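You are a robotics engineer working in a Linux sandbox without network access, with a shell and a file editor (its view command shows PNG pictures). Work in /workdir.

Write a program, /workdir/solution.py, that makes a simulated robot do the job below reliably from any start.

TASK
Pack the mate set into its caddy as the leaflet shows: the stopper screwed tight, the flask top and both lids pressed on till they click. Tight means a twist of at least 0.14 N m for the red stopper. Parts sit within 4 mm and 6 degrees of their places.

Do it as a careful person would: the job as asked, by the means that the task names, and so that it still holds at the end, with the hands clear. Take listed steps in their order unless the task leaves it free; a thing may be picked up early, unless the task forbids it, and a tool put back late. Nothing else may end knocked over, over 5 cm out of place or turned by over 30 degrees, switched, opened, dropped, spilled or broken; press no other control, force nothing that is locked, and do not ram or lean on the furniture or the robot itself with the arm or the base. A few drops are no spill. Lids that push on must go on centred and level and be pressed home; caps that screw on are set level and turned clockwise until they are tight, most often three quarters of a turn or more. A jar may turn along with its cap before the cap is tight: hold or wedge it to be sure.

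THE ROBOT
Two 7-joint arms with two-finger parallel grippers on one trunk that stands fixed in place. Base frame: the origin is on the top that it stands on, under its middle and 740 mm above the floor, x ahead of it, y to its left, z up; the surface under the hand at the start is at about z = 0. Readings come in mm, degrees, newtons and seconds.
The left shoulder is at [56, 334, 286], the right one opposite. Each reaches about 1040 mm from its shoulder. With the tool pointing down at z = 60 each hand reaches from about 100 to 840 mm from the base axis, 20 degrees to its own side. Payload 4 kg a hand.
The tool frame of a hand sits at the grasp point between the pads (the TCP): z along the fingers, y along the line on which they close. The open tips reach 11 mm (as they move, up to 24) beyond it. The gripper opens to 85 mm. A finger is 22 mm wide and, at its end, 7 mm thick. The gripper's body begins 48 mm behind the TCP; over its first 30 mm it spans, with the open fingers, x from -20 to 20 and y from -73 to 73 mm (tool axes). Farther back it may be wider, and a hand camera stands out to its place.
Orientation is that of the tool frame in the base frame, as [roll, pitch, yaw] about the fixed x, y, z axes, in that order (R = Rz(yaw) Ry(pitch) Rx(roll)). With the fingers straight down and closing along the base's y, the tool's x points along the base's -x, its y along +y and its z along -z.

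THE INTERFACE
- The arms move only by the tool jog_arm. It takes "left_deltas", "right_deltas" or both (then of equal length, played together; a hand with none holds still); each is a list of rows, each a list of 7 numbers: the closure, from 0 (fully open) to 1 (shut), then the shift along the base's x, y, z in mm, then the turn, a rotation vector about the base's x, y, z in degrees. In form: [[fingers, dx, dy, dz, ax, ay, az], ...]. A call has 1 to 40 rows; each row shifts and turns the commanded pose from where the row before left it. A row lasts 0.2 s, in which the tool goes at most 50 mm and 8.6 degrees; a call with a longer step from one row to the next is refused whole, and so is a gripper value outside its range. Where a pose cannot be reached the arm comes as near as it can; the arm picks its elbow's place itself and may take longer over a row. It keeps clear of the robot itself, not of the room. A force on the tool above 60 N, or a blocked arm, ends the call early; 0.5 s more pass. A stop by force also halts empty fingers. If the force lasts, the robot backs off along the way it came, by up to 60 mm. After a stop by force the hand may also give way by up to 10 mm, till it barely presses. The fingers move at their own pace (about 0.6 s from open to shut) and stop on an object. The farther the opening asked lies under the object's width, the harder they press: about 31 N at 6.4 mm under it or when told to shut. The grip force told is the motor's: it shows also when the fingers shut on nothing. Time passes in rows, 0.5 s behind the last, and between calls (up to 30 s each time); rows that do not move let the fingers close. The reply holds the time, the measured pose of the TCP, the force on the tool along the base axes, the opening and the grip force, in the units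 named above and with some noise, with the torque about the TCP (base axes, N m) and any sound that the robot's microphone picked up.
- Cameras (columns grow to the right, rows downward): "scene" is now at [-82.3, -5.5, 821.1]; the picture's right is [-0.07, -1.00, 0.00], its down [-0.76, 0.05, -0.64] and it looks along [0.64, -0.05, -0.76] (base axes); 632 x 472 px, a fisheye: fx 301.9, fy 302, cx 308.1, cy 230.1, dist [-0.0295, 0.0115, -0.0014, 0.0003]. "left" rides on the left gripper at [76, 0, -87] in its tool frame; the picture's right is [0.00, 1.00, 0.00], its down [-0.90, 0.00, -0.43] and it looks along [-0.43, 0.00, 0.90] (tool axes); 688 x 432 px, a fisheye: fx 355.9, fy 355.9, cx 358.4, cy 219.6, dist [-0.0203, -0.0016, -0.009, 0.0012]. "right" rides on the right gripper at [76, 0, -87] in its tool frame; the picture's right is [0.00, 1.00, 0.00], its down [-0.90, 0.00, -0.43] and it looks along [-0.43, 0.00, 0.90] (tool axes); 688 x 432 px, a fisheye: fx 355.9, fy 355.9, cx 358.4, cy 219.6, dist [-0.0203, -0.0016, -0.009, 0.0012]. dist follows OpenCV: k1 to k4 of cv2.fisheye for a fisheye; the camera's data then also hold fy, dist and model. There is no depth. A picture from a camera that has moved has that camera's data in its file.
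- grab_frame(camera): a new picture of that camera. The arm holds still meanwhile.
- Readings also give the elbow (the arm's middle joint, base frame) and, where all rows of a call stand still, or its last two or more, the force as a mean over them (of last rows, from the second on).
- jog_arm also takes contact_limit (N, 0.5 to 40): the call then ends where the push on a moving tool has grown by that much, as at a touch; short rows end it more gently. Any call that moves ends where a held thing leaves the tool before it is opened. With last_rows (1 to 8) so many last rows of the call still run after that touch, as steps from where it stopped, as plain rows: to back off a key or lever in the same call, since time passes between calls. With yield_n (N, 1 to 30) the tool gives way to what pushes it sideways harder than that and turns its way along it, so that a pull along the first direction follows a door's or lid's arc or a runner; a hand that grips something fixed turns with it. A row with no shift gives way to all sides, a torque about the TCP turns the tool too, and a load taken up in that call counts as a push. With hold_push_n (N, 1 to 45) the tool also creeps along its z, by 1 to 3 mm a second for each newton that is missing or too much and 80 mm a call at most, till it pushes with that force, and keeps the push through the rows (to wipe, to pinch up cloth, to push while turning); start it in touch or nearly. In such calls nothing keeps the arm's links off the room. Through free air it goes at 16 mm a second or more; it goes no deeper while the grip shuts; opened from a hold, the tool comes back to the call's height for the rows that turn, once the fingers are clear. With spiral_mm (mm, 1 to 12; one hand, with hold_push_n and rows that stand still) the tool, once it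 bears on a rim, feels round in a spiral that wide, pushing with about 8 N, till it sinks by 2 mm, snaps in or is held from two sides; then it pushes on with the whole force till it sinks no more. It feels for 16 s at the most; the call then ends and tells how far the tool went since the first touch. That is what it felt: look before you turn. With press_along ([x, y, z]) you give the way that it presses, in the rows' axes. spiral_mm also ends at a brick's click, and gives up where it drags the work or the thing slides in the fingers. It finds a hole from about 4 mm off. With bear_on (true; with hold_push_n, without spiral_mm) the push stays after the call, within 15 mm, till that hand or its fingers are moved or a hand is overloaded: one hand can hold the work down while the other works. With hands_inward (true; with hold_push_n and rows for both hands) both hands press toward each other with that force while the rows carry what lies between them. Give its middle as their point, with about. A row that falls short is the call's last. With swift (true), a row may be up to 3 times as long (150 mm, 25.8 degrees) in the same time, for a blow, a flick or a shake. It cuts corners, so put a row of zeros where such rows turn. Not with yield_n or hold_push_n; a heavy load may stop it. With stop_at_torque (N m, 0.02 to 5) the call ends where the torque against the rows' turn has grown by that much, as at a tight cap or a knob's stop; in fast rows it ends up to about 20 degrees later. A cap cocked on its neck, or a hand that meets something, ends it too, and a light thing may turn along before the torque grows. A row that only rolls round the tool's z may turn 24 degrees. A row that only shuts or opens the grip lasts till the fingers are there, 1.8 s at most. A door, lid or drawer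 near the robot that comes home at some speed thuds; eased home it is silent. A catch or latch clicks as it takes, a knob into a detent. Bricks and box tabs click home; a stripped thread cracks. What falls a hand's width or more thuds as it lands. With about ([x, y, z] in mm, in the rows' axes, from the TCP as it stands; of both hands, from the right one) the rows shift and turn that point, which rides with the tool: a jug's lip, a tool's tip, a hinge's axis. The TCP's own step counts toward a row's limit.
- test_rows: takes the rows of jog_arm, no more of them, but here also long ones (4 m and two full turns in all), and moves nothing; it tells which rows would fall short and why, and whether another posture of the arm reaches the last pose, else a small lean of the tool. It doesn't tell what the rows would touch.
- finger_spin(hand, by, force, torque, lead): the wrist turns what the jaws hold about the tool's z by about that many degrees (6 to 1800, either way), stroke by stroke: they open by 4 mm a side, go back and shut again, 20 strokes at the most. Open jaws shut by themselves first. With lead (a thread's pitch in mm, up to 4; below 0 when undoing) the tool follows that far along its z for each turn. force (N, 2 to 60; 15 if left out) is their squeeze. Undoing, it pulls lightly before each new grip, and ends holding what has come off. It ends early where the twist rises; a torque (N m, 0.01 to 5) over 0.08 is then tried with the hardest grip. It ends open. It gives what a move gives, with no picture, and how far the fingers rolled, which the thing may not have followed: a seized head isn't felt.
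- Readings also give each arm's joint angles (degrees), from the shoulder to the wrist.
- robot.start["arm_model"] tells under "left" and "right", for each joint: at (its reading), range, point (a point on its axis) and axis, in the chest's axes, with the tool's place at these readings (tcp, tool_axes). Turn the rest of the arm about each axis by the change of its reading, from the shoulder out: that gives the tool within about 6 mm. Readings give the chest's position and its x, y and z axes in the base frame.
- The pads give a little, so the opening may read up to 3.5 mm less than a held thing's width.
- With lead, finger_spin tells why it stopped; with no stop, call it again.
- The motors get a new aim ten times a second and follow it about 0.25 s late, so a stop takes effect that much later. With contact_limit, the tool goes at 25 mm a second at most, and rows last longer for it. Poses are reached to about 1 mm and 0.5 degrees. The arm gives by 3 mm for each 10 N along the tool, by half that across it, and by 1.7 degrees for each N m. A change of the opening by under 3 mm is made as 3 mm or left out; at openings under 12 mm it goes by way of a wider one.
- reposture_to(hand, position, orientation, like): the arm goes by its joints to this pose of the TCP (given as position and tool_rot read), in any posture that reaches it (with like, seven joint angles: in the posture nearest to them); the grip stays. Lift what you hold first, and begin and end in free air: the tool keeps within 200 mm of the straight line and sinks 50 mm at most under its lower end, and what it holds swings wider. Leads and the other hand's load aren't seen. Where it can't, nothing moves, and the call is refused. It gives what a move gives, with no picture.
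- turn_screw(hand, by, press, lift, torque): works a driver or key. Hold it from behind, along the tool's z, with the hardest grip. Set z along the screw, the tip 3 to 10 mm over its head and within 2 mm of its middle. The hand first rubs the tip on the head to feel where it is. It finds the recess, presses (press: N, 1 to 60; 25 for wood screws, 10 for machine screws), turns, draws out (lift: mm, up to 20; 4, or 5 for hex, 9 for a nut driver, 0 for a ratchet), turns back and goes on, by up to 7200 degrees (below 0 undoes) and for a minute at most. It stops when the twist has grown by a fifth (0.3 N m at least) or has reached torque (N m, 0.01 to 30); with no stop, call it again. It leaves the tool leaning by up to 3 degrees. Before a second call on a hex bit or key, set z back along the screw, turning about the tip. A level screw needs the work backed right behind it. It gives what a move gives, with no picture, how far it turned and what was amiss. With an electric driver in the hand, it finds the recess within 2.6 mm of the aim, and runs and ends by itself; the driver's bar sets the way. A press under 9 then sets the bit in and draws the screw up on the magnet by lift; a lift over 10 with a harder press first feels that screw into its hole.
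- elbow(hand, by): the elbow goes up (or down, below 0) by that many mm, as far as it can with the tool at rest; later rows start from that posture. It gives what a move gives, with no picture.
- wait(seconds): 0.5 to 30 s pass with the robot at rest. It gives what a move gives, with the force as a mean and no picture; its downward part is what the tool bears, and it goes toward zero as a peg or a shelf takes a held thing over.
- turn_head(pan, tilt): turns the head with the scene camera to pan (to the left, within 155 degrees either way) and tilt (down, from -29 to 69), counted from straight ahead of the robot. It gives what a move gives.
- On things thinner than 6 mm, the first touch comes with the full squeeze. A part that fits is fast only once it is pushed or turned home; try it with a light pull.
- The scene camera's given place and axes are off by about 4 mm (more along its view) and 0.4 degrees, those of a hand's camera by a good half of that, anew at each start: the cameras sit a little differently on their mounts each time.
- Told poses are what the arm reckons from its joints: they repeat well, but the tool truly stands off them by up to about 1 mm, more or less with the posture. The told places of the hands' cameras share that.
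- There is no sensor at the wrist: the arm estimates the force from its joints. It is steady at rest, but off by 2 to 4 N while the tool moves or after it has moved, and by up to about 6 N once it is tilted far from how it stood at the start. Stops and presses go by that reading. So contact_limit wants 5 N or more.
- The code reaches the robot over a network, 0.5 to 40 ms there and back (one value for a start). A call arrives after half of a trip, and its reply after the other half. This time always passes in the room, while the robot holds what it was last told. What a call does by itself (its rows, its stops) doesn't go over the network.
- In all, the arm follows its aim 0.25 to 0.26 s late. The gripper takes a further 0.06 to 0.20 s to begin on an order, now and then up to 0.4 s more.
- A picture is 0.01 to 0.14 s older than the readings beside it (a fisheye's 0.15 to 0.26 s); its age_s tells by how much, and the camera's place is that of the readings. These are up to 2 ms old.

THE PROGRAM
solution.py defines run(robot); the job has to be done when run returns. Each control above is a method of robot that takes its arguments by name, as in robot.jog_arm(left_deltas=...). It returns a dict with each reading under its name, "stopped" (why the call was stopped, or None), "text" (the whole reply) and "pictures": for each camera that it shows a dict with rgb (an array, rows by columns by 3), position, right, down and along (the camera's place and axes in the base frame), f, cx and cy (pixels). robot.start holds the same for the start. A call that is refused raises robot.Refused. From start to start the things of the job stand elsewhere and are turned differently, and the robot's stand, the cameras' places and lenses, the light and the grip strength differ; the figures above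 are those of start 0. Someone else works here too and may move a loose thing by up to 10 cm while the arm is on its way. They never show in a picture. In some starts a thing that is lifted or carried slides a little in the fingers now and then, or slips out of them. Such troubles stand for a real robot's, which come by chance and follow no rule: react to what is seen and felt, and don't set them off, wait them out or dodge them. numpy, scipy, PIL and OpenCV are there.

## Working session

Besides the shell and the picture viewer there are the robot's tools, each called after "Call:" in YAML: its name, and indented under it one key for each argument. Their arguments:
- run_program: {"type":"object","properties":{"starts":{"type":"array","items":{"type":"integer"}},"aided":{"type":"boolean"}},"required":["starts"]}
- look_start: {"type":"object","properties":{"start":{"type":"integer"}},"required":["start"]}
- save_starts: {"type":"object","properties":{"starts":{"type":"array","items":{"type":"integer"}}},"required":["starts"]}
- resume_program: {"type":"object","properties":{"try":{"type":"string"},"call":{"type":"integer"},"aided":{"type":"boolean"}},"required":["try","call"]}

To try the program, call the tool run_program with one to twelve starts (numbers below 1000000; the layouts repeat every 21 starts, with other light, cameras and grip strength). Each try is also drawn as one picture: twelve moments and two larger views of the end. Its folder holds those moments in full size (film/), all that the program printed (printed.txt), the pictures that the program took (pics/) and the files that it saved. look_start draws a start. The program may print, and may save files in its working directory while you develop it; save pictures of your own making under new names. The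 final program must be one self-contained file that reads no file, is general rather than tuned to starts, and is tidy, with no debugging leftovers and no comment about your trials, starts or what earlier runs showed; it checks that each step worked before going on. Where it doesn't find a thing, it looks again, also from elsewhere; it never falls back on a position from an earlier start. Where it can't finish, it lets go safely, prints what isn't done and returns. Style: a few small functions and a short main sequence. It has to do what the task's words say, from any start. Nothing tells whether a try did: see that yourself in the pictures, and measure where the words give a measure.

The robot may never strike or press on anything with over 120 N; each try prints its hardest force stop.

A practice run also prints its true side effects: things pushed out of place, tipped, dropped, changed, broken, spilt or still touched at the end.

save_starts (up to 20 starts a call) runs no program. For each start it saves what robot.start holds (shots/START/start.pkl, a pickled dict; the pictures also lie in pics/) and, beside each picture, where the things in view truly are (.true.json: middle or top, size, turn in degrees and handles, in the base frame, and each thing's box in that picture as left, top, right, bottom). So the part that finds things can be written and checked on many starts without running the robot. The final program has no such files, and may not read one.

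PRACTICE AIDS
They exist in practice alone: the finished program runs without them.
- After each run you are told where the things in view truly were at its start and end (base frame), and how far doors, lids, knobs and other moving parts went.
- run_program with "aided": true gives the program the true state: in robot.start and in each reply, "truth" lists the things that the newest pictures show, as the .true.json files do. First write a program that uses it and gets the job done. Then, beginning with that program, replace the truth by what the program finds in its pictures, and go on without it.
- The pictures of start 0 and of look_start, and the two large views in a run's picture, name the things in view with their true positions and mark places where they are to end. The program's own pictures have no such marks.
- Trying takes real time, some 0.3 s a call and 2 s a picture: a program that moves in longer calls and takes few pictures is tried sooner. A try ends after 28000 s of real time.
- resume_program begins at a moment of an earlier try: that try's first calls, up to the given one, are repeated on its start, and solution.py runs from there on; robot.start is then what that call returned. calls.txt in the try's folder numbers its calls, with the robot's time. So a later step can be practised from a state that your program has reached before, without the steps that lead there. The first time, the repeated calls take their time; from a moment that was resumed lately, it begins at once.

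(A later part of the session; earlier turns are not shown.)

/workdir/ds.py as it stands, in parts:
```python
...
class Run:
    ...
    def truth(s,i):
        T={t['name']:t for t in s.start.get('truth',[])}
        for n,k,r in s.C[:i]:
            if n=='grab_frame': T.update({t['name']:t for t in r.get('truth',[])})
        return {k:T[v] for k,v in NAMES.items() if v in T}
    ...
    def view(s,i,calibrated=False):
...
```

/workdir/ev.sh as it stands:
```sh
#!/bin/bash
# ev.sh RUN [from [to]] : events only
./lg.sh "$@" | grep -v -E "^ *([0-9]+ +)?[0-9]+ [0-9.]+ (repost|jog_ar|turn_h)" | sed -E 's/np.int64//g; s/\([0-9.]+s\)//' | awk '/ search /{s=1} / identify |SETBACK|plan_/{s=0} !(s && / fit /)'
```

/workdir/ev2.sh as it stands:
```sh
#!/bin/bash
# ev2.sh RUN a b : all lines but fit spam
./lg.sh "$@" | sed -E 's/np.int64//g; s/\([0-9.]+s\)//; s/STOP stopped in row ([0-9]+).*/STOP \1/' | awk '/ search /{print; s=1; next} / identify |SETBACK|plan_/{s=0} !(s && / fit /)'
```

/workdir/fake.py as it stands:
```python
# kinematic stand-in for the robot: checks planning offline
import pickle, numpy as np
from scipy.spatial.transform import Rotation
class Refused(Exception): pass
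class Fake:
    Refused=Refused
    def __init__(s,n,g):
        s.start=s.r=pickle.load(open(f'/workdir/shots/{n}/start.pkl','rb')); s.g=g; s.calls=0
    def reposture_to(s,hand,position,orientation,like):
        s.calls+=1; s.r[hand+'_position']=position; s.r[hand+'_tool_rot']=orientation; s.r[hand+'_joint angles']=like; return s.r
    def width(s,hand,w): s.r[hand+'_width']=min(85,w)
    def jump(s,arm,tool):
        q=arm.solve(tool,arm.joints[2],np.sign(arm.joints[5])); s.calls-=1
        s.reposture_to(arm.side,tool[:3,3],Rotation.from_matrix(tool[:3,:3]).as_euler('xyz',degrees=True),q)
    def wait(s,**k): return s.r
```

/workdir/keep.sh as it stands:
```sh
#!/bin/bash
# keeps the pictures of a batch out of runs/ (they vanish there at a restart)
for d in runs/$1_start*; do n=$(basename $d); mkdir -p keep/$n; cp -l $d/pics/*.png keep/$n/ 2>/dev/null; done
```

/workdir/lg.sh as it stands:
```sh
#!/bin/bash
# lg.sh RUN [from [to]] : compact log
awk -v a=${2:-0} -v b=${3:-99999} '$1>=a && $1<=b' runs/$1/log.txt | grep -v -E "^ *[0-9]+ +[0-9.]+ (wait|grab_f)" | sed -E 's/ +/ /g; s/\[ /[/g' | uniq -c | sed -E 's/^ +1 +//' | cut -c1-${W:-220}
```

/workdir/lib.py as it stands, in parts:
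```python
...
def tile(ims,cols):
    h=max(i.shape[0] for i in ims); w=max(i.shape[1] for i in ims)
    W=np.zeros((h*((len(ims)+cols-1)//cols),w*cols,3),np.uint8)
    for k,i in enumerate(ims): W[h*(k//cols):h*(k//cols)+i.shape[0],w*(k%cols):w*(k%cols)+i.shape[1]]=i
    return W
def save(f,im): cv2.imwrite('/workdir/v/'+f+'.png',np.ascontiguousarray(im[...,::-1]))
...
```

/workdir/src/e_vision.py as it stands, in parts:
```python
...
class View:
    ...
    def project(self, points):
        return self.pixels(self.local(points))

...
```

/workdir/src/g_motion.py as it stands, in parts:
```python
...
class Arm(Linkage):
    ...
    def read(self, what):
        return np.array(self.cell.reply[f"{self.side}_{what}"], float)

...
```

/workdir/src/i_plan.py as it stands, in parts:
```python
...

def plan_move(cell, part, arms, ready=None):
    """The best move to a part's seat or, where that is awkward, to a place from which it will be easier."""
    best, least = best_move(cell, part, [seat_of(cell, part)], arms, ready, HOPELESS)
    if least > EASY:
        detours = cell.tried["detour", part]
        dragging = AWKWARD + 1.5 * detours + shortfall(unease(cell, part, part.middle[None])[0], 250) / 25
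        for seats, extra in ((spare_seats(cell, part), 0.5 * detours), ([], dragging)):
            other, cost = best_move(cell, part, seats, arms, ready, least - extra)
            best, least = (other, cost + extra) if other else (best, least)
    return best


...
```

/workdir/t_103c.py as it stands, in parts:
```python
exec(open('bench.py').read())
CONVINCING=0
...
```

Call:
run_program:
  starts: [112,113,114,115,116,117,118,119,120,121,122,123]
  aided: true

```text
start 112: the program ran to its end; ended at 1462 s after 681 calls; force stops 0; side effects: none; picture: runs/034_start112/film.png
truly, at the start (base frame, mm): mate caddy middle [509.0, -72.0, 23.0], turned -115.0 degrees; blue flask middle [655.0, -376.0, 91.0], turned 69.0 degrees; green yerba tin middle [415.0, 104.0, 50.0], turned -47.0 degrees; white sugar tin middle [215.0, 185.0, 51.0], turned -62.0 degrees; small gourd middle [530.0, -333.0, 43.0], turned 172.0 degrees; metal straw middle [176.0, 94.0, 92.0], turned 128.0 degrees; straw brush middle [143.0, 141.0, 83.0], turned 127.0 degrees; red stopper middle [591.0, -253.0, 23.0], turned 91.0 degrees; flask top middle [755.0, -277.0, 35.0], turned 30.0 degrees; green tin lid middle [105.0, 196.0, 22.0], turned -64.0 degrees; white tin lid middle [320.0, 205.0, 22.0], turned -4.0 degrees; mate set leaflet middle [226.0, -210.0, 133.0], turned 140.0 degrees; flask board middle [650.0, -255.0, 4.0], turned 135.0 degrees; tin board middle [225.0, 170.0, 19.0], turned 128.0 degrees
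truly, at the end (base frame, mm): mate caddy middle [509.0, -72.0, 23.0], turned -115.0 degrees; blue flask middle [563.0, 22.0, 95.0], turned 102.0 degrees; green yerba tin middle [535.0, -45.0, 62.0], turned 58.0 degrees; white sugar tin middle [511.0, -107.0, 55.0], turned -108.0 degrees; small gourd middle [530.0, -333.0, 43.0], turned 172.0 degrees; metal straw middle [176.0, 94.0, 92.0], turned 128.0 degrees; straw brush middle [143.0, 141.0, 83.0], turned 127.0 degrees; flask top middle [563.0, 22.0, 179.0], turned 66.0 degrees; green tin lid middle [499.0, -516.0, 14.0], turned 137.0 degrees; white tin lid middle [237.0, 234.0, 22.0], turned -6.0 degrees
drops {'green lid': 'seat', 'green tin': 'seat', 'flask': 'way'}
Setback: the flask slipped out of the fingers
Setback: the green tin slipped out of the fingers
Setback: the green tin isn't where it was
Setback: the green lid slipped out of the fingers
Setback: the green lid gets no nearer to its place
Setback: no grasp brings the green lid to its place
Setback: no grasp brings the green lid to its place
Setback: no grasp brings the green lid to its place
Setback: no grasp brings the green lid to its place
Setback: no grasp brings the green lid to its place
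Setback: no grasp brings the green lid to its place
Not done: green lid, white lid, gourd, straw, brush
clock 1462 real 2625 cpu 281 calls 681 pics 131 MB 257

start 113: the program ran to its end; ended at 1290 s after 571 calls; force stops 0; side effects: none; picture: runs/034_start113/film.png
truly, at the start (base frame, mm): mate caddy middle [552.0, 258.0, 23.0], turned 178.0 degrees; blue flask middle [455.0, -23.0, 91.0], turned -108.0 degrees; green yerba tin middle [455.0, 531.0, 58.0], turned -108.0 degrees; white sugar tin middle [491.0, 775.0, 22.0], turned 3.0 degrees; small gourd middle [456.0, 73.0, 47.0], turned 3.0 degrees; metal straw middle [429.0, 582.0, 92.0], turned 90.0 degrees; straw brush middle [431.0, 639.0, 83.0], turned 90.0 degrees; red stopper middle [555.0, 86.0, 23.0], turned 0.0 degrees; flask top middle [541.0, -90.0, 35.0], turned -23.0 degrees; green tin lid middle [661.0, 723.0, 14.0], turned -168.0 degrees; white tin lid middle [602.0, 530.0, 22.0], turned -117.0 degrees; sky-blue t-shirt middle [384.0, -273.0, 32.0], its own corners (two of the hem, then the upper outer ends) [[380.0, -194.0, 1.0], [388.0, -266.0, 1.0], [286.0, -322.0, 1.0], [461.0, -218.0, 1.0]], the middle of its top edge [362.0, -357.0, 5.0], 20% lying open; mate set leaflet middle [246.0, 383.0, 133.0], turned 87.0 degrees; tin board middle [514.0, 612.0, 19.0], turned 90.0 degrees; flask board middle [547.0, 9.0, 4.0], turned 87.0 degrees
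truly, at the end (base frame, mm): mate caddy middle [552.0, 258.0, 23.0], turned 178.0 degrees; blue flask middle [661.0, 247.0, 95.0], turned -84.0 degrees; green yerba tin middle [588.0, 246.0, 62.0], turned 40.0 degrees; white sugar tin middle [522.0, 244.0, 55.0], turned 157.0 degrees; small gourd middle [456.0, 73.0, 47.0], turned 3.0 degrees; metal straw middle [429.0, 582.0, 92.0], turned 90.0 degrees; straw brush middle [431.0, 639.0, 83.0], turned 90.0 degrees; flask top middle [661.0, 247.0, 179.0], turned 8.0 degrees; green tin lid middle [169.0, -23.0, 14.0], turned -36.0 degrees; white tin lid middle [602.0, 530.0, 22.0], turned -117.0 degrees; mate set leaflet middle [246.0, 383.0, 133.0], turned 87.0 degrees
drops {'green lid': 'seat', 'green tin': 'seat', 'flask': 'way'}
Setback: the flask slipped out of the fingers
Setback: the green tin slipped out of the fingers
Setback: the green tin slipped out of the fingers
Setback: the green lid slipped out of the fingers
Setback: the green lid gets no nearer to its place
Setback: no grasp brings the green lid to its place
Setback: no grasp brings the green lid to its place
Setback: no grasp brings the green lid to its place
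Setback: no grasp brings the green lid to its place
Setback: no grasp brings the green lid to its place
Setback: no grasp brings the green lid to its place
Not done: green lid, white lid, gourd, straw, brush
clock 1290 real 2370 cpu 275 calls 571 pics 107 MB 224

start 114: the program ran to its end; ended at 1666 s after 814 calls; force stops 0; side effects: mt flask on the floor; mt yerba lid on the floor; picture: runs/034_start114/film.png
truly, at the start (base frame, mm): mate caddy middle [543.0, 200.0, 23.0], turned -152.0 degrees; blue flask middle [932.0, 230.0, 91.0], turned 142.0 degrees; green yerba tin middle [334.0, 140.0, 58.0], turned -115.0 degrees; white sugar tin middle [188.0, 279.0, 51.0], turned 94.0 degrees; small gourd middle [772.0, 203.0, 47.0], turned 89.0 degrees; metal straw middle [270.0, 95.0, 92.0], turned -180.0 degrees; straw brush middle [213.0, 98.0, 83.0], turned 180.0 degrees; red stopper middle [846.0, 265.0, 23.0], turned -60.0 degrees; flask top middle [752.0, 300.0, 31.0], turned -173.0 degrees; green tin lid middle [136.0, 102.0, 21.0], turned 74.0 degrees; white tin lid middle [309.0, 220.0, 22.0], turned 14.0 degrees; mate set leaflet middle [484.0, -104.0, 133.0], turned -168.0 degrees; tin board middle [240.0, 180.0, 19.0], turned -180.0 degrees
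truly, at the end (base frame, mm): mate caddy middle [543.0, 200.0, 23.0], turned -152.0 degrees; blue flask middle [672.0, 752.0, -711.0], turned 13.0 degrees; green yerba tin middle [580.0, 206.0, 62.0], turned -110.0 degrees; white sugar tin middle [524.0, 172.0, 55.0], turned -6.0 degrees; small gourd middle [456.0, 147.0, 51.0], turned 98.0 degrees; metal straw middle [526.0, 233.0, 96.0], turned -136.0 degrees; straw brush middle [472.0, 204.0, 87.0], turned -140.0 degrees; red stopper middle [846.0, 265.0, 23.0], turned -60.0 degrees; flask top middle [748.0, 286.0, 32.0], turned -177.0 degrees; white tin lid middle [524.0, 172.0, 101.0], turned 19.0 degrees
drops {'green lid': 'seat', 'green tin': 'seat', 'flask': 'way'}
Setback: the flask slipped out of the fingers
Setback: the flask isn't where it was
Setback: the flask isn't where it was
Setback: the flask isn't where it was
Setback: the flask isn't where it was
SKIPPED flask
SKIPPED stopper
SKIPPED flask top
Setback: the green tin slipped out of the fingers
Setback: the green tin doesn't seem to sit right
Setback: the green lid slipped out of the fingers
Setback: the green lid isn't where it was
Setback: the green lid isn't where it was
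Setback: the green lid isn't where it was
Setback: the green lid isn't where it was
SKIPPED green lid
The mate set is packed.
clock 1666 real 2846 cpu 338 calls 814 pics 173 MB 260

start 115: the program ran to its end; ended at 1612 s after 778 calls; force stops 0; side effects: mt yerba lid on the floor; picture: runs/034_start115/film.png
truly, at the start (base frame, mm): mate caddy middle [606.0, 193.0, 23.0], turned -91.0 degrees; blue flask middle [922.0, -41.0, 29.0], turned -179.0 degrees; green yerba tin middle [417.0, 259.0, 50.0], turned -171.0 degrees; white sugar tin middle [145.0, 93.0, 51.0], turned 34.0 degrees; small gourd middle [749.0, 98.0, 47.0], turned -176.0 degrees; metal straw middle [265.0, 116.0, 92.0], turned -179.0 degrees; straw brush middle [207.0, 118.0, 83.0], turned -179.0 degrees; red stopper middle [869.0, 152.0, 23.0], turned 99.0 degrees; flask top middle [775.0, 319.0, 31.0], turned -92.0 degrees; green tin lid middle [139.0, 252.0, 22.0], turned 107.0 degrees; white tin lid middle [405.0, 82.0, 14.0], turned 44.0 degrees; mate set leaflet middle [458.0, -104.0, 133.0], turned 169.0 degrees; tin board middle [234.0, 201.0, 19.0], turned -179.0 degrees
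truly, at the end (base frame, mm): mate caddy middle [606.0, 193.0, 23.0], turned -90.0 degrees; blue flask middle [614.0, 302.0, 95.0], turned -144.0 degrees; green yerba tin middle [617.0, 229.0, 62.0], turned 7.0 degrees; white sugar tin middle [622.0, 163.0, 55.0], turned -8.0 degrees; small gourd middle [611.0, 91.0, 51.0], turned 135.0 degrees; metal straw middle [569.0, 196.0, 96.0], turned -152.0 degrees; straw brush middle [567.0, 135.0, 87.0], turned 116.0 degrees; flask top middle [614.0, 302.0, 179.0], turned -94.0 degrees; white tin lid middle [622.0, 163.0, 101.0], turned 56.0 degrees
drops {'green lid': 'seat', 'green tin': 'seat', 'flask': 'way'}
Setback: the flask slipped out of the fingers
Setback: the green tin slipped out of the fingers
Setback: the green lid slipped out of the fingers
Setback: the green lid isn't where it was
Setback: the green lid isn't where it was
Setback: the green lid isn't where it was
Setback: the green lid isn't where it was
SKIPPED green lid
The mate set is packed.
clock 1612 real 2769 cpu 292 calls 778 pics 154 MB 272

start 116: the program ran to its end; ended at 1148 s after 480 calls; force stops 0; side effects: none; picture: runs/034_start116/film.png
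truly, at the start (base frame, mm): mate caddy middle [548.0, 147.0, 23.0], turned -72.0 degrees; blue flask middle [204.0, -40.0, 91.0], turned 46.0 degrees; green yerba tin middle [677.0, 316.0, 58.0], turned -113.0 degrees; white sugar tin middle [799.0, 521.0, 22.0], turned 132.0 degrees; small gourd middle [317.0, 23.0, 47.0], turned -72.0 degrees; metal straw middle [654.0, 379.0, 92.0], turned 45.0 degrees; straw brush middle [696.0, 417.0, 83.0], turned 45.0 degrees; red stopper middle [425.0, -22.0, 17.0], turned -16.0 degrees; flask top middle [472.0, -116.0, 31.0], turned 102.0 degrees; green tin lid middle [793.0, 394.0, 22.0], turned -42.0 degrees; white tin lid middle [786.0, 246.0, 22.0], turned -150.0 degrees; mate set leaflet middle [336.0, 328.0, 133.0], turned 44.0 degrees; flask board middle [311.0, -85.0, 4.0], turned 45.0 degrees; tin board middle [735.0, 340.0, 19.0], turned 45.0 degrees
truly, at the end (base frame, mm): mate caddy middle [548.0, 147.0, 23.0], turned -72.0 degrees; blue flask middle [523.0, 253.0, 95.0], turned 111.0 degrees; green yerba tin middle [548.0, 184.0, 62.0], turned -118.0 degrees; white sugar tin middle [572.0, 123.0, 55.0], turned 147.0 degrees; small gourd middle [317.0, 23.0, 47.0], turned -72.0 degrees; metal straw middle [654.0, 379.0, 92.0], turned 45.0 degrees; straw brush middle [696.0, 417.0, 83.0], turned 45.0 degrees; flask top middle [523.0, 253.0, 179.0], turned 173.0 degrees; green tin lid middle [612.0, 249.0, 15.0], turned 40.0 degrees; white tin lid middle [786.0, 246.0, 22.0], turned -150.0 degrees; mate set leaflet middle [336.0, 328.0, 133.0], turned 44.0 degrees
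drops {'green lid': 'seat', 'green tin': 'seat', 'flask': 'way'}
Setback: the flask slipped out of the fingers
Setback: the white tin doesn't seem to sit right
Setback: the green tin slipped out of the fingers
Setback: the green lid slipped out of the fingers
Setback: no grasp brings the green lid to its place
Setback: no grasp brings the green lid to its place
Setback: no grasp brings the green lid to its place
Setback: no grasp brings the green lid to its place
Setback: no grasp brings the green lid to its place
Setback: no grasp brings the green lid to its place
Setback: no grasp brings the green lid to its place
Not done: green lid, white lid, gourd, straw, brush
clock 1148 real 2244 cpu 282 calls 480 pics 91 MB 227

start 117: the program ran to its end; ended at 1559 s after 787 calls; force stops 0; side effects: mt flask on the floor; mt yerba lid on the floor; picture: runs/034_start117/film.png
truly, at the start (base frame, mm): mate caddy middle [503.0, 98.0, 23.0], turned -71.0 degrees; blue flask middle [624.0, -242.0, 91.0], turned -50.0 degrees; green yerba tin middle [275.0, 197.0, 58.0], turned -50.0 degrees; white sugar tin middle [296.0, 339.0, 51.0], turned -60.0 degrees; small gourd middle [531.0, -212.0, 47.0], turned 130.0 degrees; metal straw middle [187.0, 159.0, 92.0], turned 135.0 degrees; straw brush middle [149.0, 202.0, 83.0], turned 135.0 degrees; red stopper middle [631.0, -20.0, 18.0], turned -148.0 degrees; flask top middle [727.0, -87.0, 35.0], turned 84.0 degrees; green tin lid middle [369.0, 260.0, 20.0], turned -75.0 degrees; white tin lid middle [211.0, 82.0, 19.0], turned 61.0 degrees; mate set leaflet middle [262.0, -194.0, 133.0], turned 131.0 degrees; tin board middle [226.0, 240.0, 19.0], turned 135.0 degrees; flask board middle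 [672.0, -185.0, 4.0], turned 138.0 degrees
truly, at the end (base frame, mm): mate caddy middle [503.0, 98.0, 23.0], turned -71.0 degrees; green yerba tin middle [503.0, 137.0, 62.0], turned 138.0 degrees; white sugar tin middle [528.0, 76.0, 55.0], turned -92.0 degrees; small gourd middle [542.0, 4.0, 51.0], turned 139.0 degrees; metal straw middle [466.0, 87.0, 96.0], turned 112.0 degrees; straw brush middle [485.0, 30.0, 87.0], turned 101.0 degrees; red stopper middle [631.0, -20.0, 18.0], turned -148.0 degrees; flask top middle [727.0, -87.0, 35.0], turned 84.0 degrees; white tin lid middle [528.0, 76.0, 101.0], turned -4.0 degrees
drops {'green lid': 'seat', 'green tin': 'seat', 'flask': 'way'}
Setback: the flask slipped out of the fingers
Setback: the flask isn't where it was
Setback: the flask isn't where it was
Setback: the flask isn't where it was
Setback: the flask isn't where it was
SKIPPED flask
SKIPPED stopper
SKIPPED flask top
Setback: the green tin slipped out of the fingers
Setback: the green lid slipped out of the fingers
Setback: the green lid isn't where it was
Setback: the green lid isn't where it was
Setback: the green lid isn't where it was
Setback: the green lid isn't where it was
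SKIPPED green lid
The mate set is packed.
clock 1559 real 2547 cpu 300 calls 787 pics 173 MB 266

start 118: the program ran to its end; ended at 1224 s after 569 calls; force stops 0; side effects: none; picture: runs/034_start118/film.png
truly, at the start (base frame, mm): mate caddy middle [563.0, 74.0, 23.0], turned -46.0 degrees; blue flask middle [253.0, -96.0, 91.0], turned -178.0 degrees; green yerba tin middle [597.0, 341.0, 58.0], turned 136.0 degrees; white sugar tin middle [757.0, 322.0, 51.0], turned -109.0 degrees; small gourd middle [293.0, 62.0, 47.0], turned 21.0 degrees; metal straw middle [654.0, 378.0, 92.0], turned 45.0 degrees; straw brush middle [696.0, 417.0, 83.0], turned 45.0 degrees; red stopper middle [351.0, -59.0, 23.0], turned -63.0 degrees; flask top middle [411.0, -148.0, 35.0], turned -122.0 degrees; green tin lid middle [856.0, 355.0, 22.0], turned 6.0 degrees; white tin lid middle [747.0, 204.0, 22.0], turned 14.0 degrees; mate set leaflet middle [413.0, 416.0, 133.0], turned 51.0 degrees; flask board middle [311.0, -85.0, 4.0], turned 45.0 degrees; tin board middle [735.0, 339.0, 19.0], turned 45.0 degrees
truly, at the end (base frame, mm): mate caddy middle [563.0, 74.0, 23.0], turned -46.0 degrees; blue flask middle [494.0, 156.0, 95.0], turned 81.0 degrees; green yerba tin middle [546.0, 108.0, 62.0], turned 47.0 degrees; white sugar tin middle [595.0, 63.0, 55.0], turned -99.0 degrees; small gourd middle [296.0, 59.0, 47.0], turned 21.0 degrees; metal straw middle [654.0, 378.0, 92.0], turned 45.0 degrees; straw brush middle [696.0, 417.0, 83.0], turned 45.0 degrees; flask top middle [494.0, 156.0, 179.0], turned -98.0 degrees; green tin lid middle [284.0, -128.0, 22.0], turned 35.0 degrees; white tin lid middle [747.0, 204.0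, 22.0], turned 14.0 degrees; mate set leaflet middle [413.0, 416.0, 133.0], turned 51.0 degrees
drops {'green lid': 'seat', 'green tin': 'seat', 'flask': 'way'}
Setback: the flask slipped out of the fingers
Setback: the green tin slipped out of the fingers
Setback: the green lid slipped out of the fingers
Setback: the right arm finds no way
Setback: the right arm finds no way
Setback: the right arm finds no way
Setback: no grasp brings the green lid to its place
Setback: no grasp brings the green lid to its place
Setback: no grasp brings the green lid to its place
Setback: no grasp brings the green lid to its place
Not done: green lid, white lid, gourd, straw, brush
clock 1224 real 2163 cpu 223 calls 569 pics 101 MB 213

start 119: the program ran to its end; ended at 1359 s after 623 calls; force stops 0; side effects: none; picture: runs/034_start119/film.png
truly, at the start (base frame, mm): mate caddy middle [534.0, 291.0, 23.0], turned 180.0 degrees; blue flask middle [399.0, -94.0, 91.0], turned 0.0 degrees; green yerba tin middle [436.0, 432.0, 50.0], turned -56.0 degrees; white sugar tin middle [428.0, 698.0, 51.0], turned -176.0 degrees; small gourd middle [447.0, 90.0, 47.0], turned 29.0 degrees; metal straw middle [445.0, 580.0, 92.0], turned 90.0 degrees; straw brush middle [448.0, 637.0, 83.0], turned 90.0 degrees; red stopper middle [601.0, -50.0, 23.0], turned -153.0 degrees; flask top middle [497.0, -65.0, 35.0], turned 27.0 degrees; green tin lid middle [626.0, 718.0, 20.0], turned 148.0 degrees; white tin lid middle [583.0, 515.0, 22.0], turned 33.0 degrees; mate set leaflet middle [253.0, 354.0, 133.0], turned 90.0 degrees; flask board middle [495.0, 8.0, 4.0], turned 95.0 degrees; tin board middle [530.0, 610.0, 19.0], turned 90.0 degrees; sky-blue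 t-shirt middle [384.0, -273.0, 32.0], its own corners (two of the hem, then the upper outer ends) [[380.0, -194.0, 1.0], [388.0, -266.0, 1.0], [286.0, -322.0, 1.0], [461.0, -218.0, 1.0]], the middle of its top edge [362.0, -357.0, 5.0], 20% lying open
truly, at the end (base frame, mm): mate caddy middle [535.0, 291.0, 23.0], turned 180.0 degrees; blue flask middle [643.0, 283.0, 95.0], turned 41.0 degrees; green yerba tin middle [571.0, 278.0, 62.0], turned 38.0 degrees; white sugar tin middle [506.0, 275.0, 55.0], turned 141.0 degrees; small gourd middle [447.0, 90.0, 47.0], turned 29.0 degrees; metal straw middle [445.0, 580.0, 92.0], turned 90.0 degrees; straw brush middle [448.0, 637.0, 83.0], turned 90.0 degrees; flask top middle [643.0, 283.0, 179.0], turned 59.0 degrees; green tin lid middle [491.0, -107.0, 14.0], turned -21.0 degrees; white tin lid middle [583.0, 515.0, 22.0], turned 33.0 degrees; mate set leaflet middle [253.0, 354.0, 133.0], turned 90.0 degrees
drops {'green lid': 'seat', 'green tin': 'seat', 'flask': 'way'}
Setback: the flask slipped out of the fingers
Setback: the green tin slipped out of the fingers
Setback: the green tin isn't where it was
Setback: the green tin isn't where it was
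Setback: the green lid slipped out of the fingers
Setback: the hand met something on its way to the green lid
Setback: no grasp brings the green lid to its place
Setback: no grasp brings the green lid to its place
Setback: no grasp brings the green lid to its place
Setback: no grasp brings the green lid to its place
Setback: no grasp brings the green lid to its place
Setback: the green lid isn't where it was
Not done: green lid, white lid, gourd, straw, brush
clock 1359 real 2478 cpu 275 calls 623 pics 113 MB 222

start 120: the program ran to its end; ended at 1545 s after 675 calls; force stops 0; side effects: none; picture: runs/034_start120/film.png
truly, at the start (base frame, mm): mate caddy middle [444.0, -36.0, 23.0], turned -157.0 degrees; blue flask middle [212.0, -320.0, 29.0], turned 86.0 degrees; green yerba tin middle [434.0, 296.0, 58.0], turned 128.0 degrees; white sugar tin middle [602.0, 274.0, 22.0], turned -91.0 degrees; small gourd middle [396.0, -346.0, 47.0], turned -111.0 degrees; metal straw middle [331.0, 297.0, 92.0], turned 92.0 degrees; straw brush middle [332.0, 354.0, 83.0], turned 92.0 degrees; red stopper middle [281.0, -214.0, 17.0], turned 105.0 degrees; flask top middle [557.0, -386.0, 31.0], turned 130.0 degrees; green tin lid middle [557.0, 415.0, 18.0], turned 103.0 degrees; white tin lid middle [515.0, 274.0, 22.0], turned -4.0 degrees; flask board middle [426.0, -297.0, 4.0], turned 88.0 degrees; mate set leaflet middle [163.0, -12.0, 133.0], turned 90.0 degrees; tin board middle [415.0, 330.0, 19.0], turned 92.0 degrees
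truly, at the end (base frame, mm): mate caddy middle [444.0, -36.0, 23.0], turned -157.0 degrees; blue flask middle [546.0, -1.0, 95.0], turned -105.0 degrees; green yerba tin middle [481.0, -33.0, 62.0], turned -130.0 degrees; white sugar tin middle [422.0, -62.0, 55.0], turned -145.0 degrees; small gourd middle [409.0, -347.0, 47.0], turned -113.0 degrees; metal straw middle [331.0, 297.0, 92.0], turned 92.0 degrees; straw brush middle [332.0, 354.0, 83.0], turned 92.0 degrees; flask top middle [546.0, -1.0, 179.0], turned 169.0 degrees; green tin lid middle [564.0, -247.0, 21.0], turned 104.0 degrees; white tin lid middle [515.0, 274.0, 22.0], turned -4.0 degrees; sky-blue t-shirt middle [284.0, -573.0, 32.0], its own corners (two of the hem, then the upper outer ends) [[280.0, -494.0, 1.0], [288.0, -566.0, 1.0], [186.0, -622.0, 1.0], [361.0, -518.0, 1.0]], the middle of its top edge [262.0, -657.0, 5.0], 20% lying open
drops {'green lid': 'seat', 'green tin': 'seat', 'flask': 'way'}
Setback: the flask slipped out of the fingers
Setback: the green tin slipped out of the fingers
Setback: the green lid slipped out of the fingers
Setback: the green lid isn't where it was
Setback: the green lid isn't where it was
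Setback: the green lid isn't where it was
Setback: the right arm finds no way
Setback: the right arm finds no way
Setback: the right arm finds no way
Setback: the right arm finds no way
Setback: the right arm finds no way
Setback: the right arm finds no way
Setback: the right arm finds no way
Setback: the right arm finds no way
Setback: the right arm finds no way
Setback: the right arm finds no way
Setback: the right arm finds no way
Setback: the right arm finds no way
Not done: green lid, white lid, gourd, straw, brush
clock 1545 real 2769 cpu 317 calls 675 pics 119 MB 224

start 121: the program ran to its end; ended at 1290 s after 603 calls; force stops 0; side effects: none; picture: runs/034_start121/film.png
truly, at the start (base frame, mm): mate caddy middle [496.0, 80.0, 23.0], turned -41.0 degrees; blue flask middle [194.0, -95.0, 91.0], turned 151.0 degrees; green yerba tin middle [643.0, 241.0, 50.0], turned -81.0 degrees; white sugar tin middle [722.0, 504.0, 43.0], turned 78.0 degrees; small gourd middle [359.0, -50.0, 47.0], turned 6.0 degrees; metal straw middle [675.0, 384.0, 92.0], turned 41.0 degrees; straw brush middle [720.0, 419.0, 83.0], turned 40.0 degrees; red stopper middle [418.0, -127.0, 23.0], turned -171.0 degrees; flask top middle [238.0, 18.0, 33.0], turned 49.0 degrees; green tin lid middle [817.0, 313.0, 22.0], turned 19.0 degrees; white tin lid middle [737.0, 205.0, 22.0], turned 106.0 degrees; flask board middle [318.0, -107.0, 4.0], turned 63.0 degrees; mate set leaflet middle [402.0, 402.0, 133.0], turned 47.0 degrees
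truly, at the end (base frame, mm): mate caddy middle [496.0, 80.0, 23.0], turned -41.0 degrees; blue flask middle [419.0, 157.0, 95.0], turned 179.0 degrees; green yerba tin middle [477.0, 112.0, 62.0], turned -81.0 degrees; white sugar tin middle [529.0, 72.0, 55.0], turned 6.0 degrees; small gourd middle [359.0, -50.0, 47.0], turned 6.0 degrees; metal straw middle [675.0, 384.0, 92.0], turned 41.0 degrees; straw brush middle [720.0, 419.0, 83.0], turned 40.0 degrees; flask top middle [419.0, 157.0, 179.0], turned 123.0 degrees; green tin lid middle [298.0, -204.0, 22.0], turned 11.0 degrees; white tin lid middle [737.0, 205.0, 22.0], turned 106.0 degrees; mate set leaflet middle [402.0, 402.0, 133.0], turned 47.0 degrees
drops {'green lid': 'seat', 'green tin': 'seat', 'flask': 'way'}
Setback: the flask slipped out of the fingers
Setback: the green tin slipped out of the fingers
Setback: the green lid slipped out of the fingers
Setback: the green lid isn't where it was
Setback: the green lid gets no nearer to its place
Setback: no grasp brings the green lid to its place
Setback: no grasp brings the green lid to its place
Setback: no grasp brings the green lid to its place
Setback: no grasp brings the green lid to its place
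Setback: no grasp brings the green lid to its place
Not done: green lid, white lid, gourd, straw, brush
clock 1290 real 2389 cpu 264 calls 603 pics 114 MB 249

start 122: the program ran to its end; ended at 1043 s after 454 calls; force stops 0; side effects: none; picture: runs/034_start122/film.png
truly, at the start (base frame, mm): mate caddy middle [495.0, 184.0, 23.0], turned -106.0 degrees; blue flask middle [920.0, 143.0, 91.0], turned -80.0 degrees; green yerba tin middle [315.0, 160.0, 58.0], turned -159.0 degrees; white sugar tin middle [341.0, 47.0, 43.0], turned -57.0 degrees; small gourd middle [758.0, 198.0, 47.0], turned 6.0 degrees; metal straw middle [258.0, 108.0, 92.0], turned 174.0 degrees; straw brush middle [201.0, 117.0, 83.0], turned 173.0 degrees; red stopper middle [778.0, 284.0, 23.0], turned 140.0 degrees; flask top middle [948.0, 52.0, 31.0], turned 106.0 degrees; green tin lid middle [137.0, 140.0, 22.0], turned -27.0 degrees; white tin lid middle [296.0, 270.0, 22.0], turned 174.0 degrees; mate set leaflet middle [540.0, -100.0, 133.0], turned 180.0 degrees; tin board middle [237.0, 196.0, 19.0], turned 174.0 degrees
truly, at the end (base frame, mm): mate caddy middle [495.0, 185.0, 23.0], turned -106.0 degrees; blue flask middle [534.0, 286.0, 95.0], turned 60.0 degrees; green yerba tin middle [517.0, 217.0, 62.0], turned 48.0 degrees; white sugar tin middle [502.0, 152.0, 55.0], turned -58.0 degrees; small gourd middle [758.0, 198.0, 47.0], turned 6.0 degrees; metal straw middle [258.0, 108.0, 92.0], turned 174.0 degrees; straw brush middle [201.0, 117.0, 83.0], turned 173.0 degrees; flask top middle [534.0, 286.0, 179.0], turned 176.0 degrees; green tin lid middle [599.0, 261.0, 15.0], turned -116.0 degrees; white tin lid middle [296.0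, 270.0, 22.0], turned 174.0 degrees
drops {'green lid': 'seat', 'green tin': 'seat', 'flask': 'way'}
Setback: the flask slipped out of the fingers
Setback: the green tin slipped out of the fingers
Setback: the green lid slipped out of the fingers
Setback: no grasp brings the green lid to its place
Setback: no grasp brings the green lid to its place
Setback: no grasp brings the green lid to its place
Setback: no grasp brings the green lid to its place
Setback: no grasp brings the green lid to its place
Setback: no grasp brings the green lid to its place
Setback: no grasp brings the green lid to its place
Not done: green lid, white lid, gourd, straw, brush
clock 1043 real 1881 cpu 230 calls 454 pics 84 MB 215

start 123: the program ran to its end; ended at 1429 s after 604 calls; force stops 0; side effects: none; picture: runs/034_start123/film.png
truly, at the start (base frame, mm): mate caddy middle [572.0, 124.0, 23.0], turned 49.0 degrees; blue flask middle [316.0, 32.0, 91.0], turned -110.0 degrees; green yerba tin middle [614.0, 335.0, 58.0], turned -46.0 degrees; white sugar tin middle [792.0, 392.0, 51.0], turned 102.0 degrees; small gourd middle [428.0, -61.0, 47.0], turned 116.0 degrees; metal straw middle [654.0, 379.0, 92.0], turned 45.0 degrees; straw brush middle [696.0, 417.0, 83.0], turned 45.0 degrees; red stopper middle [410.0, -203.0, 18.0], turned -141.0 degrees; flask top middle [333.0, -102.0, 35.0], turned -57.0 degrees; green tin lid middle [882.0, 352.0, 20.0], turned 22.0 degrees; white tin lid middle [778.0, 257.0, 22.0], turned 48.0 degrees; mate set leaflet middle [405.0, 385.0, 133.0], turned 52.0 degrees; flask board middle [317.0, -71.0, 4.0], turned 39.0 degrees; tin board middle [735.0, 340.0, 19.0], turned 45.0 degrees
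truly, at the end (base frame, mm): mate caddy middle [572.0, 124.0, 23.0], turned 49.0 degrees; blue flask middle [496.0, 48.0, 95.0], turned -4.0 degrees; green yerba tin middle [539.0, 105.0, 62.0], turned 111.0 degrees; white sugar tin middle [580.0, 158.0, 55.0], turned 152.0 degrees; small gourd middle [490.0, -82.0, 32.0], turned 85.0 degrees; metal straw middle [654.0, 379.0, 92.0], turned 45.0 degrees; straw brush middle [696.0, 417.0, 83.0], turned 45.0 degrees; flask top middle [496.0, 48.0, 179.0], turned -60.0 degrees; green tin lid middle [256.0, -112.0, 22.0], turned -10.0 degrees; white tin lid middle [778.0, 257.0, 22.0], turned 48.0 degrees; mate set leaflet middle [405.0, 385.0, 133.0], turned 52.0 degrees
drops {'green lid': 'seat', 'green tin': 'seat', 'flask': 'way'}
Setback: the flask slipped out of the fingers
Setback: the green tin slipped out of the fingers
Setback: the green lid slipped out of the fingers
Setback: the green lid isn't where it was
Setback: the green lid isn't where it was
Setback: no grasp brings the green lid to its place
Setback: no grasp brings the green lid to its place
Setback: no grasp brings the green lid to its place
Setback: no grasp brings the green lid to its place
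Setback: no grasp brings the green lid to its place
Not done: green lid, white lid, gourd, straw, brush
clock 1429 real 2568 cpu 302 calls 604 pics 106 MB 238
```

```bash
cd /workdir && ./keep.sh 034 && for n in 112 113 116 118 119 120 121 122 123; do echo "== $n"; a=$(grep "DROPPING green lid" runs/034_start$n/log.txt | awk '{print $1}'); W=150 ./ev.sh 034_start$n $a | grep -E "identify|plan_move|SETB" | sed -E 's/ green lid//; s/ share.*like/ like/; s/^([0-9]+ )?([0-9]+) [0-9.]+/\2/; s/plan_move/pm/; s/SETBACK/SB/; s/identify/id/' | awk '{k=$0; sub(/^[0-9]+ /,"",k); if(k!=p)print; p=k}' | grep -v "NONE" | awk '/no grasp/{c++} c<1' | head -16; done
```

```text
== 112
453 SB the slipped out of the fingers
470 pm right (125, 180) h1 cost 5.0 SPARE [364.7 73. 27. ] 
481 id [341.3 132.7 22.6] T125 err[0.3 0.7 1.6] t125 like 0.57 
481 pm right (105, 180) h5 cost 4.2 SPARE [364.7 73. 27. ] 
499 pm right (62, 180) h16 cost 3.0 
507 id [325. 109.3 14.9] T161 err[2. 3.3 0.9] t180 like 0.53 
507 pm left (105, 180) h2 cost 4.3 SPARE [519.7 152.1 27. ] 
518 id [325.1 104.5 14.2] T165 err[2.1 -1.5 0.2] t180 like 0.54 
518 pm left (125, 0) h-1 cost 4.6 SPARE [519.7 152.1 27. ] 
538 pm left (62, 180) h10 cost 3.2 
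546 id [484.4 102.2 14.9] T145 err[0.4 0.2 -0.1] t145 like 0.59 
555 id [484.4 102.1 14.8] T145 err[0.4 0.1 -0.2] t145 like 0.50 
555 pm right (125, 0) h-2 cost 5.4 SPARE [405.4 -54.4 27. ] 
569 id [484.5 103.3 16. ] T144 err[0.5 1.3 1. ] t145 like 0.47 
569 pm right (125, 0) h-2 cost 5.4 SPARE [405.4 -54.4 27. ] 
593 pm right (62, 0) h16 cost 3.0 
== 113
400 SB the slipped out of the fingers
412 pm left (125, 0) h-2 cost 5.4 SPARE [394.7 -47. 27. ] 
420 id [652.8 373.9 16.5] T142 err[-0.2 0.9 1.5] t145 like 0.45 
420 pm left (125, 0) h-2 cost 5.4 SPARE [394.7 -47. 27. ] 
440 pm left (50, 0) h16 cost 3.7 
448 id [350.5 -85.2 15.5] T145 err[0.5 -0.2 0.5] t145 like 0.55 
456 id [350.6 -85.3 16.2] T145 err[0.6 -0.3 1.2] t145 like 0.44 
456 pm left (125, 180) h-2 cost 5.4 SPARE [368.3 87.3 27. ] 
474 pm right (75, 180) h14 cost 3.5 
484 id [340.8 48.1 12.7] T174 err[0.8 1.1 -1.3] t180 like 0.46 
484 pm right (130, 0) h-4 cost 1.3 DRAW 
497 pm right (130, 180) h-4 cost 1.3 DRAW 
505 id [239.5 46.4 14.7] T180 err[-0.5 -0.6 0.7] t180 like 0.39 
505 pm right (130, 180) h-4 cost 1.3 DRAW 
520 SB the gets no nearer to its place
520 pm right (130, 180) h-4 cost 1.3 DRAW 
== 116
411 SB the slipped out of the fingers
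422 pm left (90, 270) h14 cost 1.0 DRAW 
430 id [611.8 248.9 14.4] T145 err[-0.2 -0.1 -0.6] t145 like 0.59 
== 118
359 SB the slipped out of the fingers
373 pm left (125, 180) h-2 cost 5.4 SPARE [522.5 -97.7 27. ] 
381 id [605.6 217.6 14.9] T145 err[-0.4 -0.4 -0.1] t145 like 0.49 
381 pm left (125, 180) h-2 cost 5.4 SPARE [522.5 -97.7 27. ] 
401 pm right (75, 180) h14 cost 3.5 
412 id [477.5 -126. 14.1] T144 err[-0.5 -1. -0.9] t145 like 0.60 
412 pm right (125, 0) h-2 cost 5.4 SPARE [520.1 -113.7 27. ] 
432 pm right (62, 0) h16 cost 3.0 
440 id [481.6 -74.4 14.8] T145 err[-0.4 -1.4 -0.2] t145 like 0.54 
440 pm right (88, 180) h11 cost 4.0 
451 SB the right arm finds no way
466 pm right (37, 180) h40 cost 4.4 
474 id [408.3 -187. 14.7] T145 err[0.3 -1. -0.3] t145 like 0.50 
474 pm left (105, 180) h2 cost 4.4 SPARE [195.7 -171.5 27. ] 
485 id [407.7 -185.7 15. ] T144 err[-0.3 0.3 0. ] t145 like 0.51 
485 pm left (105, 180) h2 cost 4.4 SPARE [195.7 -171.5 27. ] 
== 119
421 SB the slipped out of the fingers
436 pm left (130, 180) h-1 cost 0.9 DRAW 
448 id [588.2 371.6 15.2] T143 err[1.2 -0.4 0.2] t145 like 0.51 
448 pm left (130, 180) h-1 cost 0.9 DRAW 
457 SB the hand met something on its way to the
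469 id [588.1 372.1 15.6] T144 err[1.1 0.1 0.6] t145 like 0.51 
== 120
412 SB the slipped out of the fingers
426 pm left (105, 180) h2 cost 4.4 SPARE [603.7 236.1 27. ] 
434 id [429.5 146.8 16.1] T144 err[-0.5 0.8 1.1] t145 like 0.48 
434 pm left (105, 0) h2 cost 4.4 SPARE [603.7 236.1 27. ] 
453 pm right (37, 180) h19 cost 2.2 
463 id [575.3 187.5 15.4] T143 err[0.3 -0.5 0.4] t145 like 0.56 
463 pm left (88, 180) h5 cost 4.1 SPARE [388.6 48.9 27. ] 
474 id [574.6 190. 17. ] T134 err[-0.4 2. 2. ] t145 like 0.49 
474 pm left (75, 180) h8 cost 3.4 SPARE [591.4 -258.4 27. ] 
493 pm right (75, 180) h14 cost 3.5 
505 id [348.7 87.1 15.2] T144 err[-0.3 0.1 0.2] t145 like 0.56 
505 pm right (125, 180) h-2 cost 5.4 SPARE [591.4 -258.4 27. ] 
528 pm right (50, 180) h18 cost 2.6 
536 id [563.1 -222.4 15.3] T166 err[2.1 0.6 1.3] t180 like 0.52 
536 pm right (125, 0) h-1 cost 4.6 SPARE [559.5 -457.8 27. ] 
540 SB the isn't where it was
== 121
355 SB the slipped out of the fingers
366 pm left (125, 180) h-2 cost 5.5 SPARE [274.1 126.4 27. ] 
374 SB the isn't where it was
410 pm right (125, 180) h-2 cost 5.4 SPARE [280.1 120.3 27. ] 
419 id [463.2 289.8 15.5] T145 err[0.2 0.8 0.5] t145 like 0.43 
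419 pm right (125, 180) h-2 cost 5.4 SPARE [280.1 120.3 27. ] 
440 pm right (75, 180) h14 cost 3.5 
448 id [245.3 159.6 15.6] T144 err[0.3 0.6 0.6] t145 like 0.56 
448 pm right (105, 180) h2 cost 4.4 SPARE [528.9 -128.5 27. ] 
470 pm left (37, 180) h18 cost 2.7 
481 id [480.2 -149.5 16.1] T144 err[1.2 0.5 1.1] t145 like 0.58 
481 pm right (125, 0) h-2 cost 5.4 SPARE [207.6 -225.5 27. ] 
492 id [479.5 -149.4 15.6] T144 err[0.5 0.6 0.6] t145 like 0.60 
492 pm right (125, 0) h-2 cost 5.4 SPARE [207.6 -225.5 27. ] 
512 pm right (37, 0) h40 cost 5.6 
521 id [202.6 -177.7 14.3] T180 err[0.6 0.3 0.3] t180 like 0.60 
== 122
377 SB the slipped out of the fingers
404 id [598.6 261. 14.7] T145 err[-0.4 0. -0.3] t144 like 0.48 
== 123
389 SB the slipped out of the fingers
402 pm left (125, 180) h1 cost 5.0 SPARE [386.7 81. 27. ] 
410 id [537.3 260.2 15.8] T144 err[0.3 0.2 0.8] t145 like 0.52 
410 pm left (125, 180) h-2 cost 5.4 SPARE [386.7 81. 27. ] 
433 pm left (50, 180) h16 cost 3.3 
445 id [359.5 57. 14.9] T148 err[1.5 4. 0.9] t180 like 0.52 
445 pm left (125, 0) h-2 cost 5.4 SPARE [212.8 -141.1 27. ] 
452 SB the isn't where it was
452 pm right (125, 180) h-2 cost 5.4 SPARE [212.8 -141.1 27. ] 
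465 id [360.6 54.2 14.8] T163 err[2.6 1.2 0.8] t180 like 0.54 
465 pm left (125, 0) h-2 cost 5.3 SPARE [212.8 -141.1 27. ] 
478 id [360.2 51.9 14.6] T166 err[2.2 -1.1 0.6] t180 like 0.55 
478 pm left (125, 0) h-2 cost 5.3 SPARE [212.8 -141.1 27. ] 
483 SB the isn't where it was
483 pm right (125, 180) h-2 cost 5.3 SPARE [212.8 -141.1 27. ] 
497 id [359.3 51.9 13.8] T168 err[1.3 -1.1 -0.2] t180 like 0.48 
```

```bash
cd /workdir && cat > t_v.py <<'EOF'
exec(open('bench.py').read())
ims=[]
for n,i in ((116,430),(119,448),(122,404),(123,465),(121,521),(113,448)):
    R=Run(f'034_start{n}'); v=R.view(i); m=np.array(R.truth(i)['green lid']['centre']); x,y=v.project(m).astype(int)
    im=np.pad(v.rgb,((150,150),(150,150),(0,0)))[y+20:y+280,x:x+300]; im=cv2.resize(im,None,fx=1.4,fy=1.4); cv2.putText(im,f'{n} {i}',(4,14),0,.5,(255,255,0),1); ims.append(im)
save('a',tile(ims,3))
EOF
python3 t_v.py; W=170 ./ev2.sh 034_start118 440 456 | cut -c1-170; W=170 ./ev2.sh 034_start119 448 458 | cut -c1-170
```

```text
440 901.9 search green lid v2 [0.54, 0.33, 0.24, 0.23] [482.6 -74.3 13.8] T143 err[0.6 -1.3 -1.2] t145 
440 901.9 identify green lid [481.6 -74.4 14.8] T145 err[-0.4 -1.4 -0.2] t145 share 0.85 like 0.54 
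440 901.9 plan_move green lid right (88, 180) h11 cost 4.0 
441 908.4 jog_ar move>pick>reach_for>fingers r p[512.7 -100.9 110.6] F[-2.1 1.4 0.1] w72.3
442 912.0 repost _travel>travel>_hop>hop r p[507.6 -100.5 82.7] F[-1.5 1.4 -1.2] w72.3 q[10 56 -14 69 -8 77 73]
443 915.7 repost _travel>travel>_hop>hop r p[531.5 -122.7 64.7] F[-2.9 3.1 -0.5] w72.3 q[-7 75 -25 52 -18 93 132]
445 916.7 fit green lid v3 share 0.72 [481.6 -74.5 14.4] T144 err[-0.4 -1.5 -0.6] t145 
446 918.0 jog_ar move>pick>reach_for>slide r p[517.1 -108.3 50.3] F[-3.2 2.2 0.6] w72.3
447 920.8 jog_ar move>pick>reach_for>slide r p[486.8 -80. 24.1] F[1. 1.2 2.1] w72.3
448 922.1 jog_ar move>pick>reach_for>fingers r p[485.9 -78.7 26.5] F[-3.6 2.4 7. ] w53.1
449 923.8 jog_ar pack>move>pick>slide r p[486.1 -79.5 73.3] F[-2.9 3.7 -2.2] w53.1
451 924.8 measure_grip green lid share 0.82 grip [6. 0.1 14.6] was [7.2 0. 12.2] tilted 1.0 [480.5 -74.3 58.5] T145 err[-0.5 -0.3 -2.5] t145 
451 924.8 SETBACK the right arm finds no way
452 926.9 jog_ar recover>slide r p[486. -79.3 123.2] F[-2. 2.6 -3. ] w53.1
452 926.9 SETBACK the right arm finds no way
453 928.6 jog_ar recover>slide r p[486.7 -79.3 173.1] F[-2.2 1.4 -2.2] w53.1
453 928.6 SETBACK the right arm finds no way
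454 930.4 jog_ar recover>slide r p[486.4 -79.5 223.1] F[-1.3 2.1 -2.1] w53.1
455 933.0 repost _travel>travel>_hop>hop r p[466.1 -86. 188.5] F[-0.7 2.8 0.2] w53.1 q[-2 53 -26 70 -18 88 88]
456 935.4 repost _travel>travel>_hop>hop r p[450.6 -103.6 162.1] F[-2.3 2.3 -0.3] w53.1 q[2 48 -20 76 -14 83 54]
448 920.0 search green lid v2 [0.5, 0.35, 0.32, 0.3] [587.9 372.7 15.6] T146 err[0.9 0.7 0.6] t145 
448 920.0 identify green lid [588.2 371.6 15.2] T143 err[1.2 -0.4 0.2] t145 share 0.54 like 0.51 
448 920.0 plan_move green lid left (130, 180) h-1 cost 0.9 DRAW 
449 930.6 jog_ar move>drag>reach_for>fingers l p[584.8 374.3 99.8] F[-1.7 1.9 1.2] w66.0
450 934.3 repost _travel>travel>_hop>hop l p[568.7 383.5 173.4] F[-0.9 -0.1 0.1] w66.0 q[-9 33 -6 88 6 58 62]
451 937.5 repost _travel>travel>_hop>hop l p[564.3 384.1 173. ] F[-0.5 0. 0.6] w66.0 q[-10 31 -11 92 14 54 12]
452 940.7 repost _travel>travel>_hop>hop l p[563.9 379.9 176.3] F[-0.9 -0.1 1. ] w66.0 q[-12 30 -17 96 23 50 -38]
453 944.5 repost _travel>travel>_hop>hop l p[569.1 364.4 104. ] F[-0.1 0.5 3.4] w66.0 q[-14 36 -22 105 42 35 -100]
455 945.5 fit green lid v3 share 0.64 [587.8 372. 15.8] T145 err[0.8 0. 0.8] t145 
456 946.8 jog_ar move>drag>reach_for>slide l p[575.8 366.1 79.9] F[-1.4 1.1 2.2] w66.0
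457 948.9 jog_ar move>drag>reach_for>slide l p[585.3 369. 59.4] F[-1.5 2.4 1.2] w66.0 STOP 6
457 948.9 SETBACK the hand met something on its way to the green lid
458 950.2 jog_ar recover>let_go>fingers l p[585.4 368.1 59.3] F[-0.2 0.7 -0.5] w78.0
```

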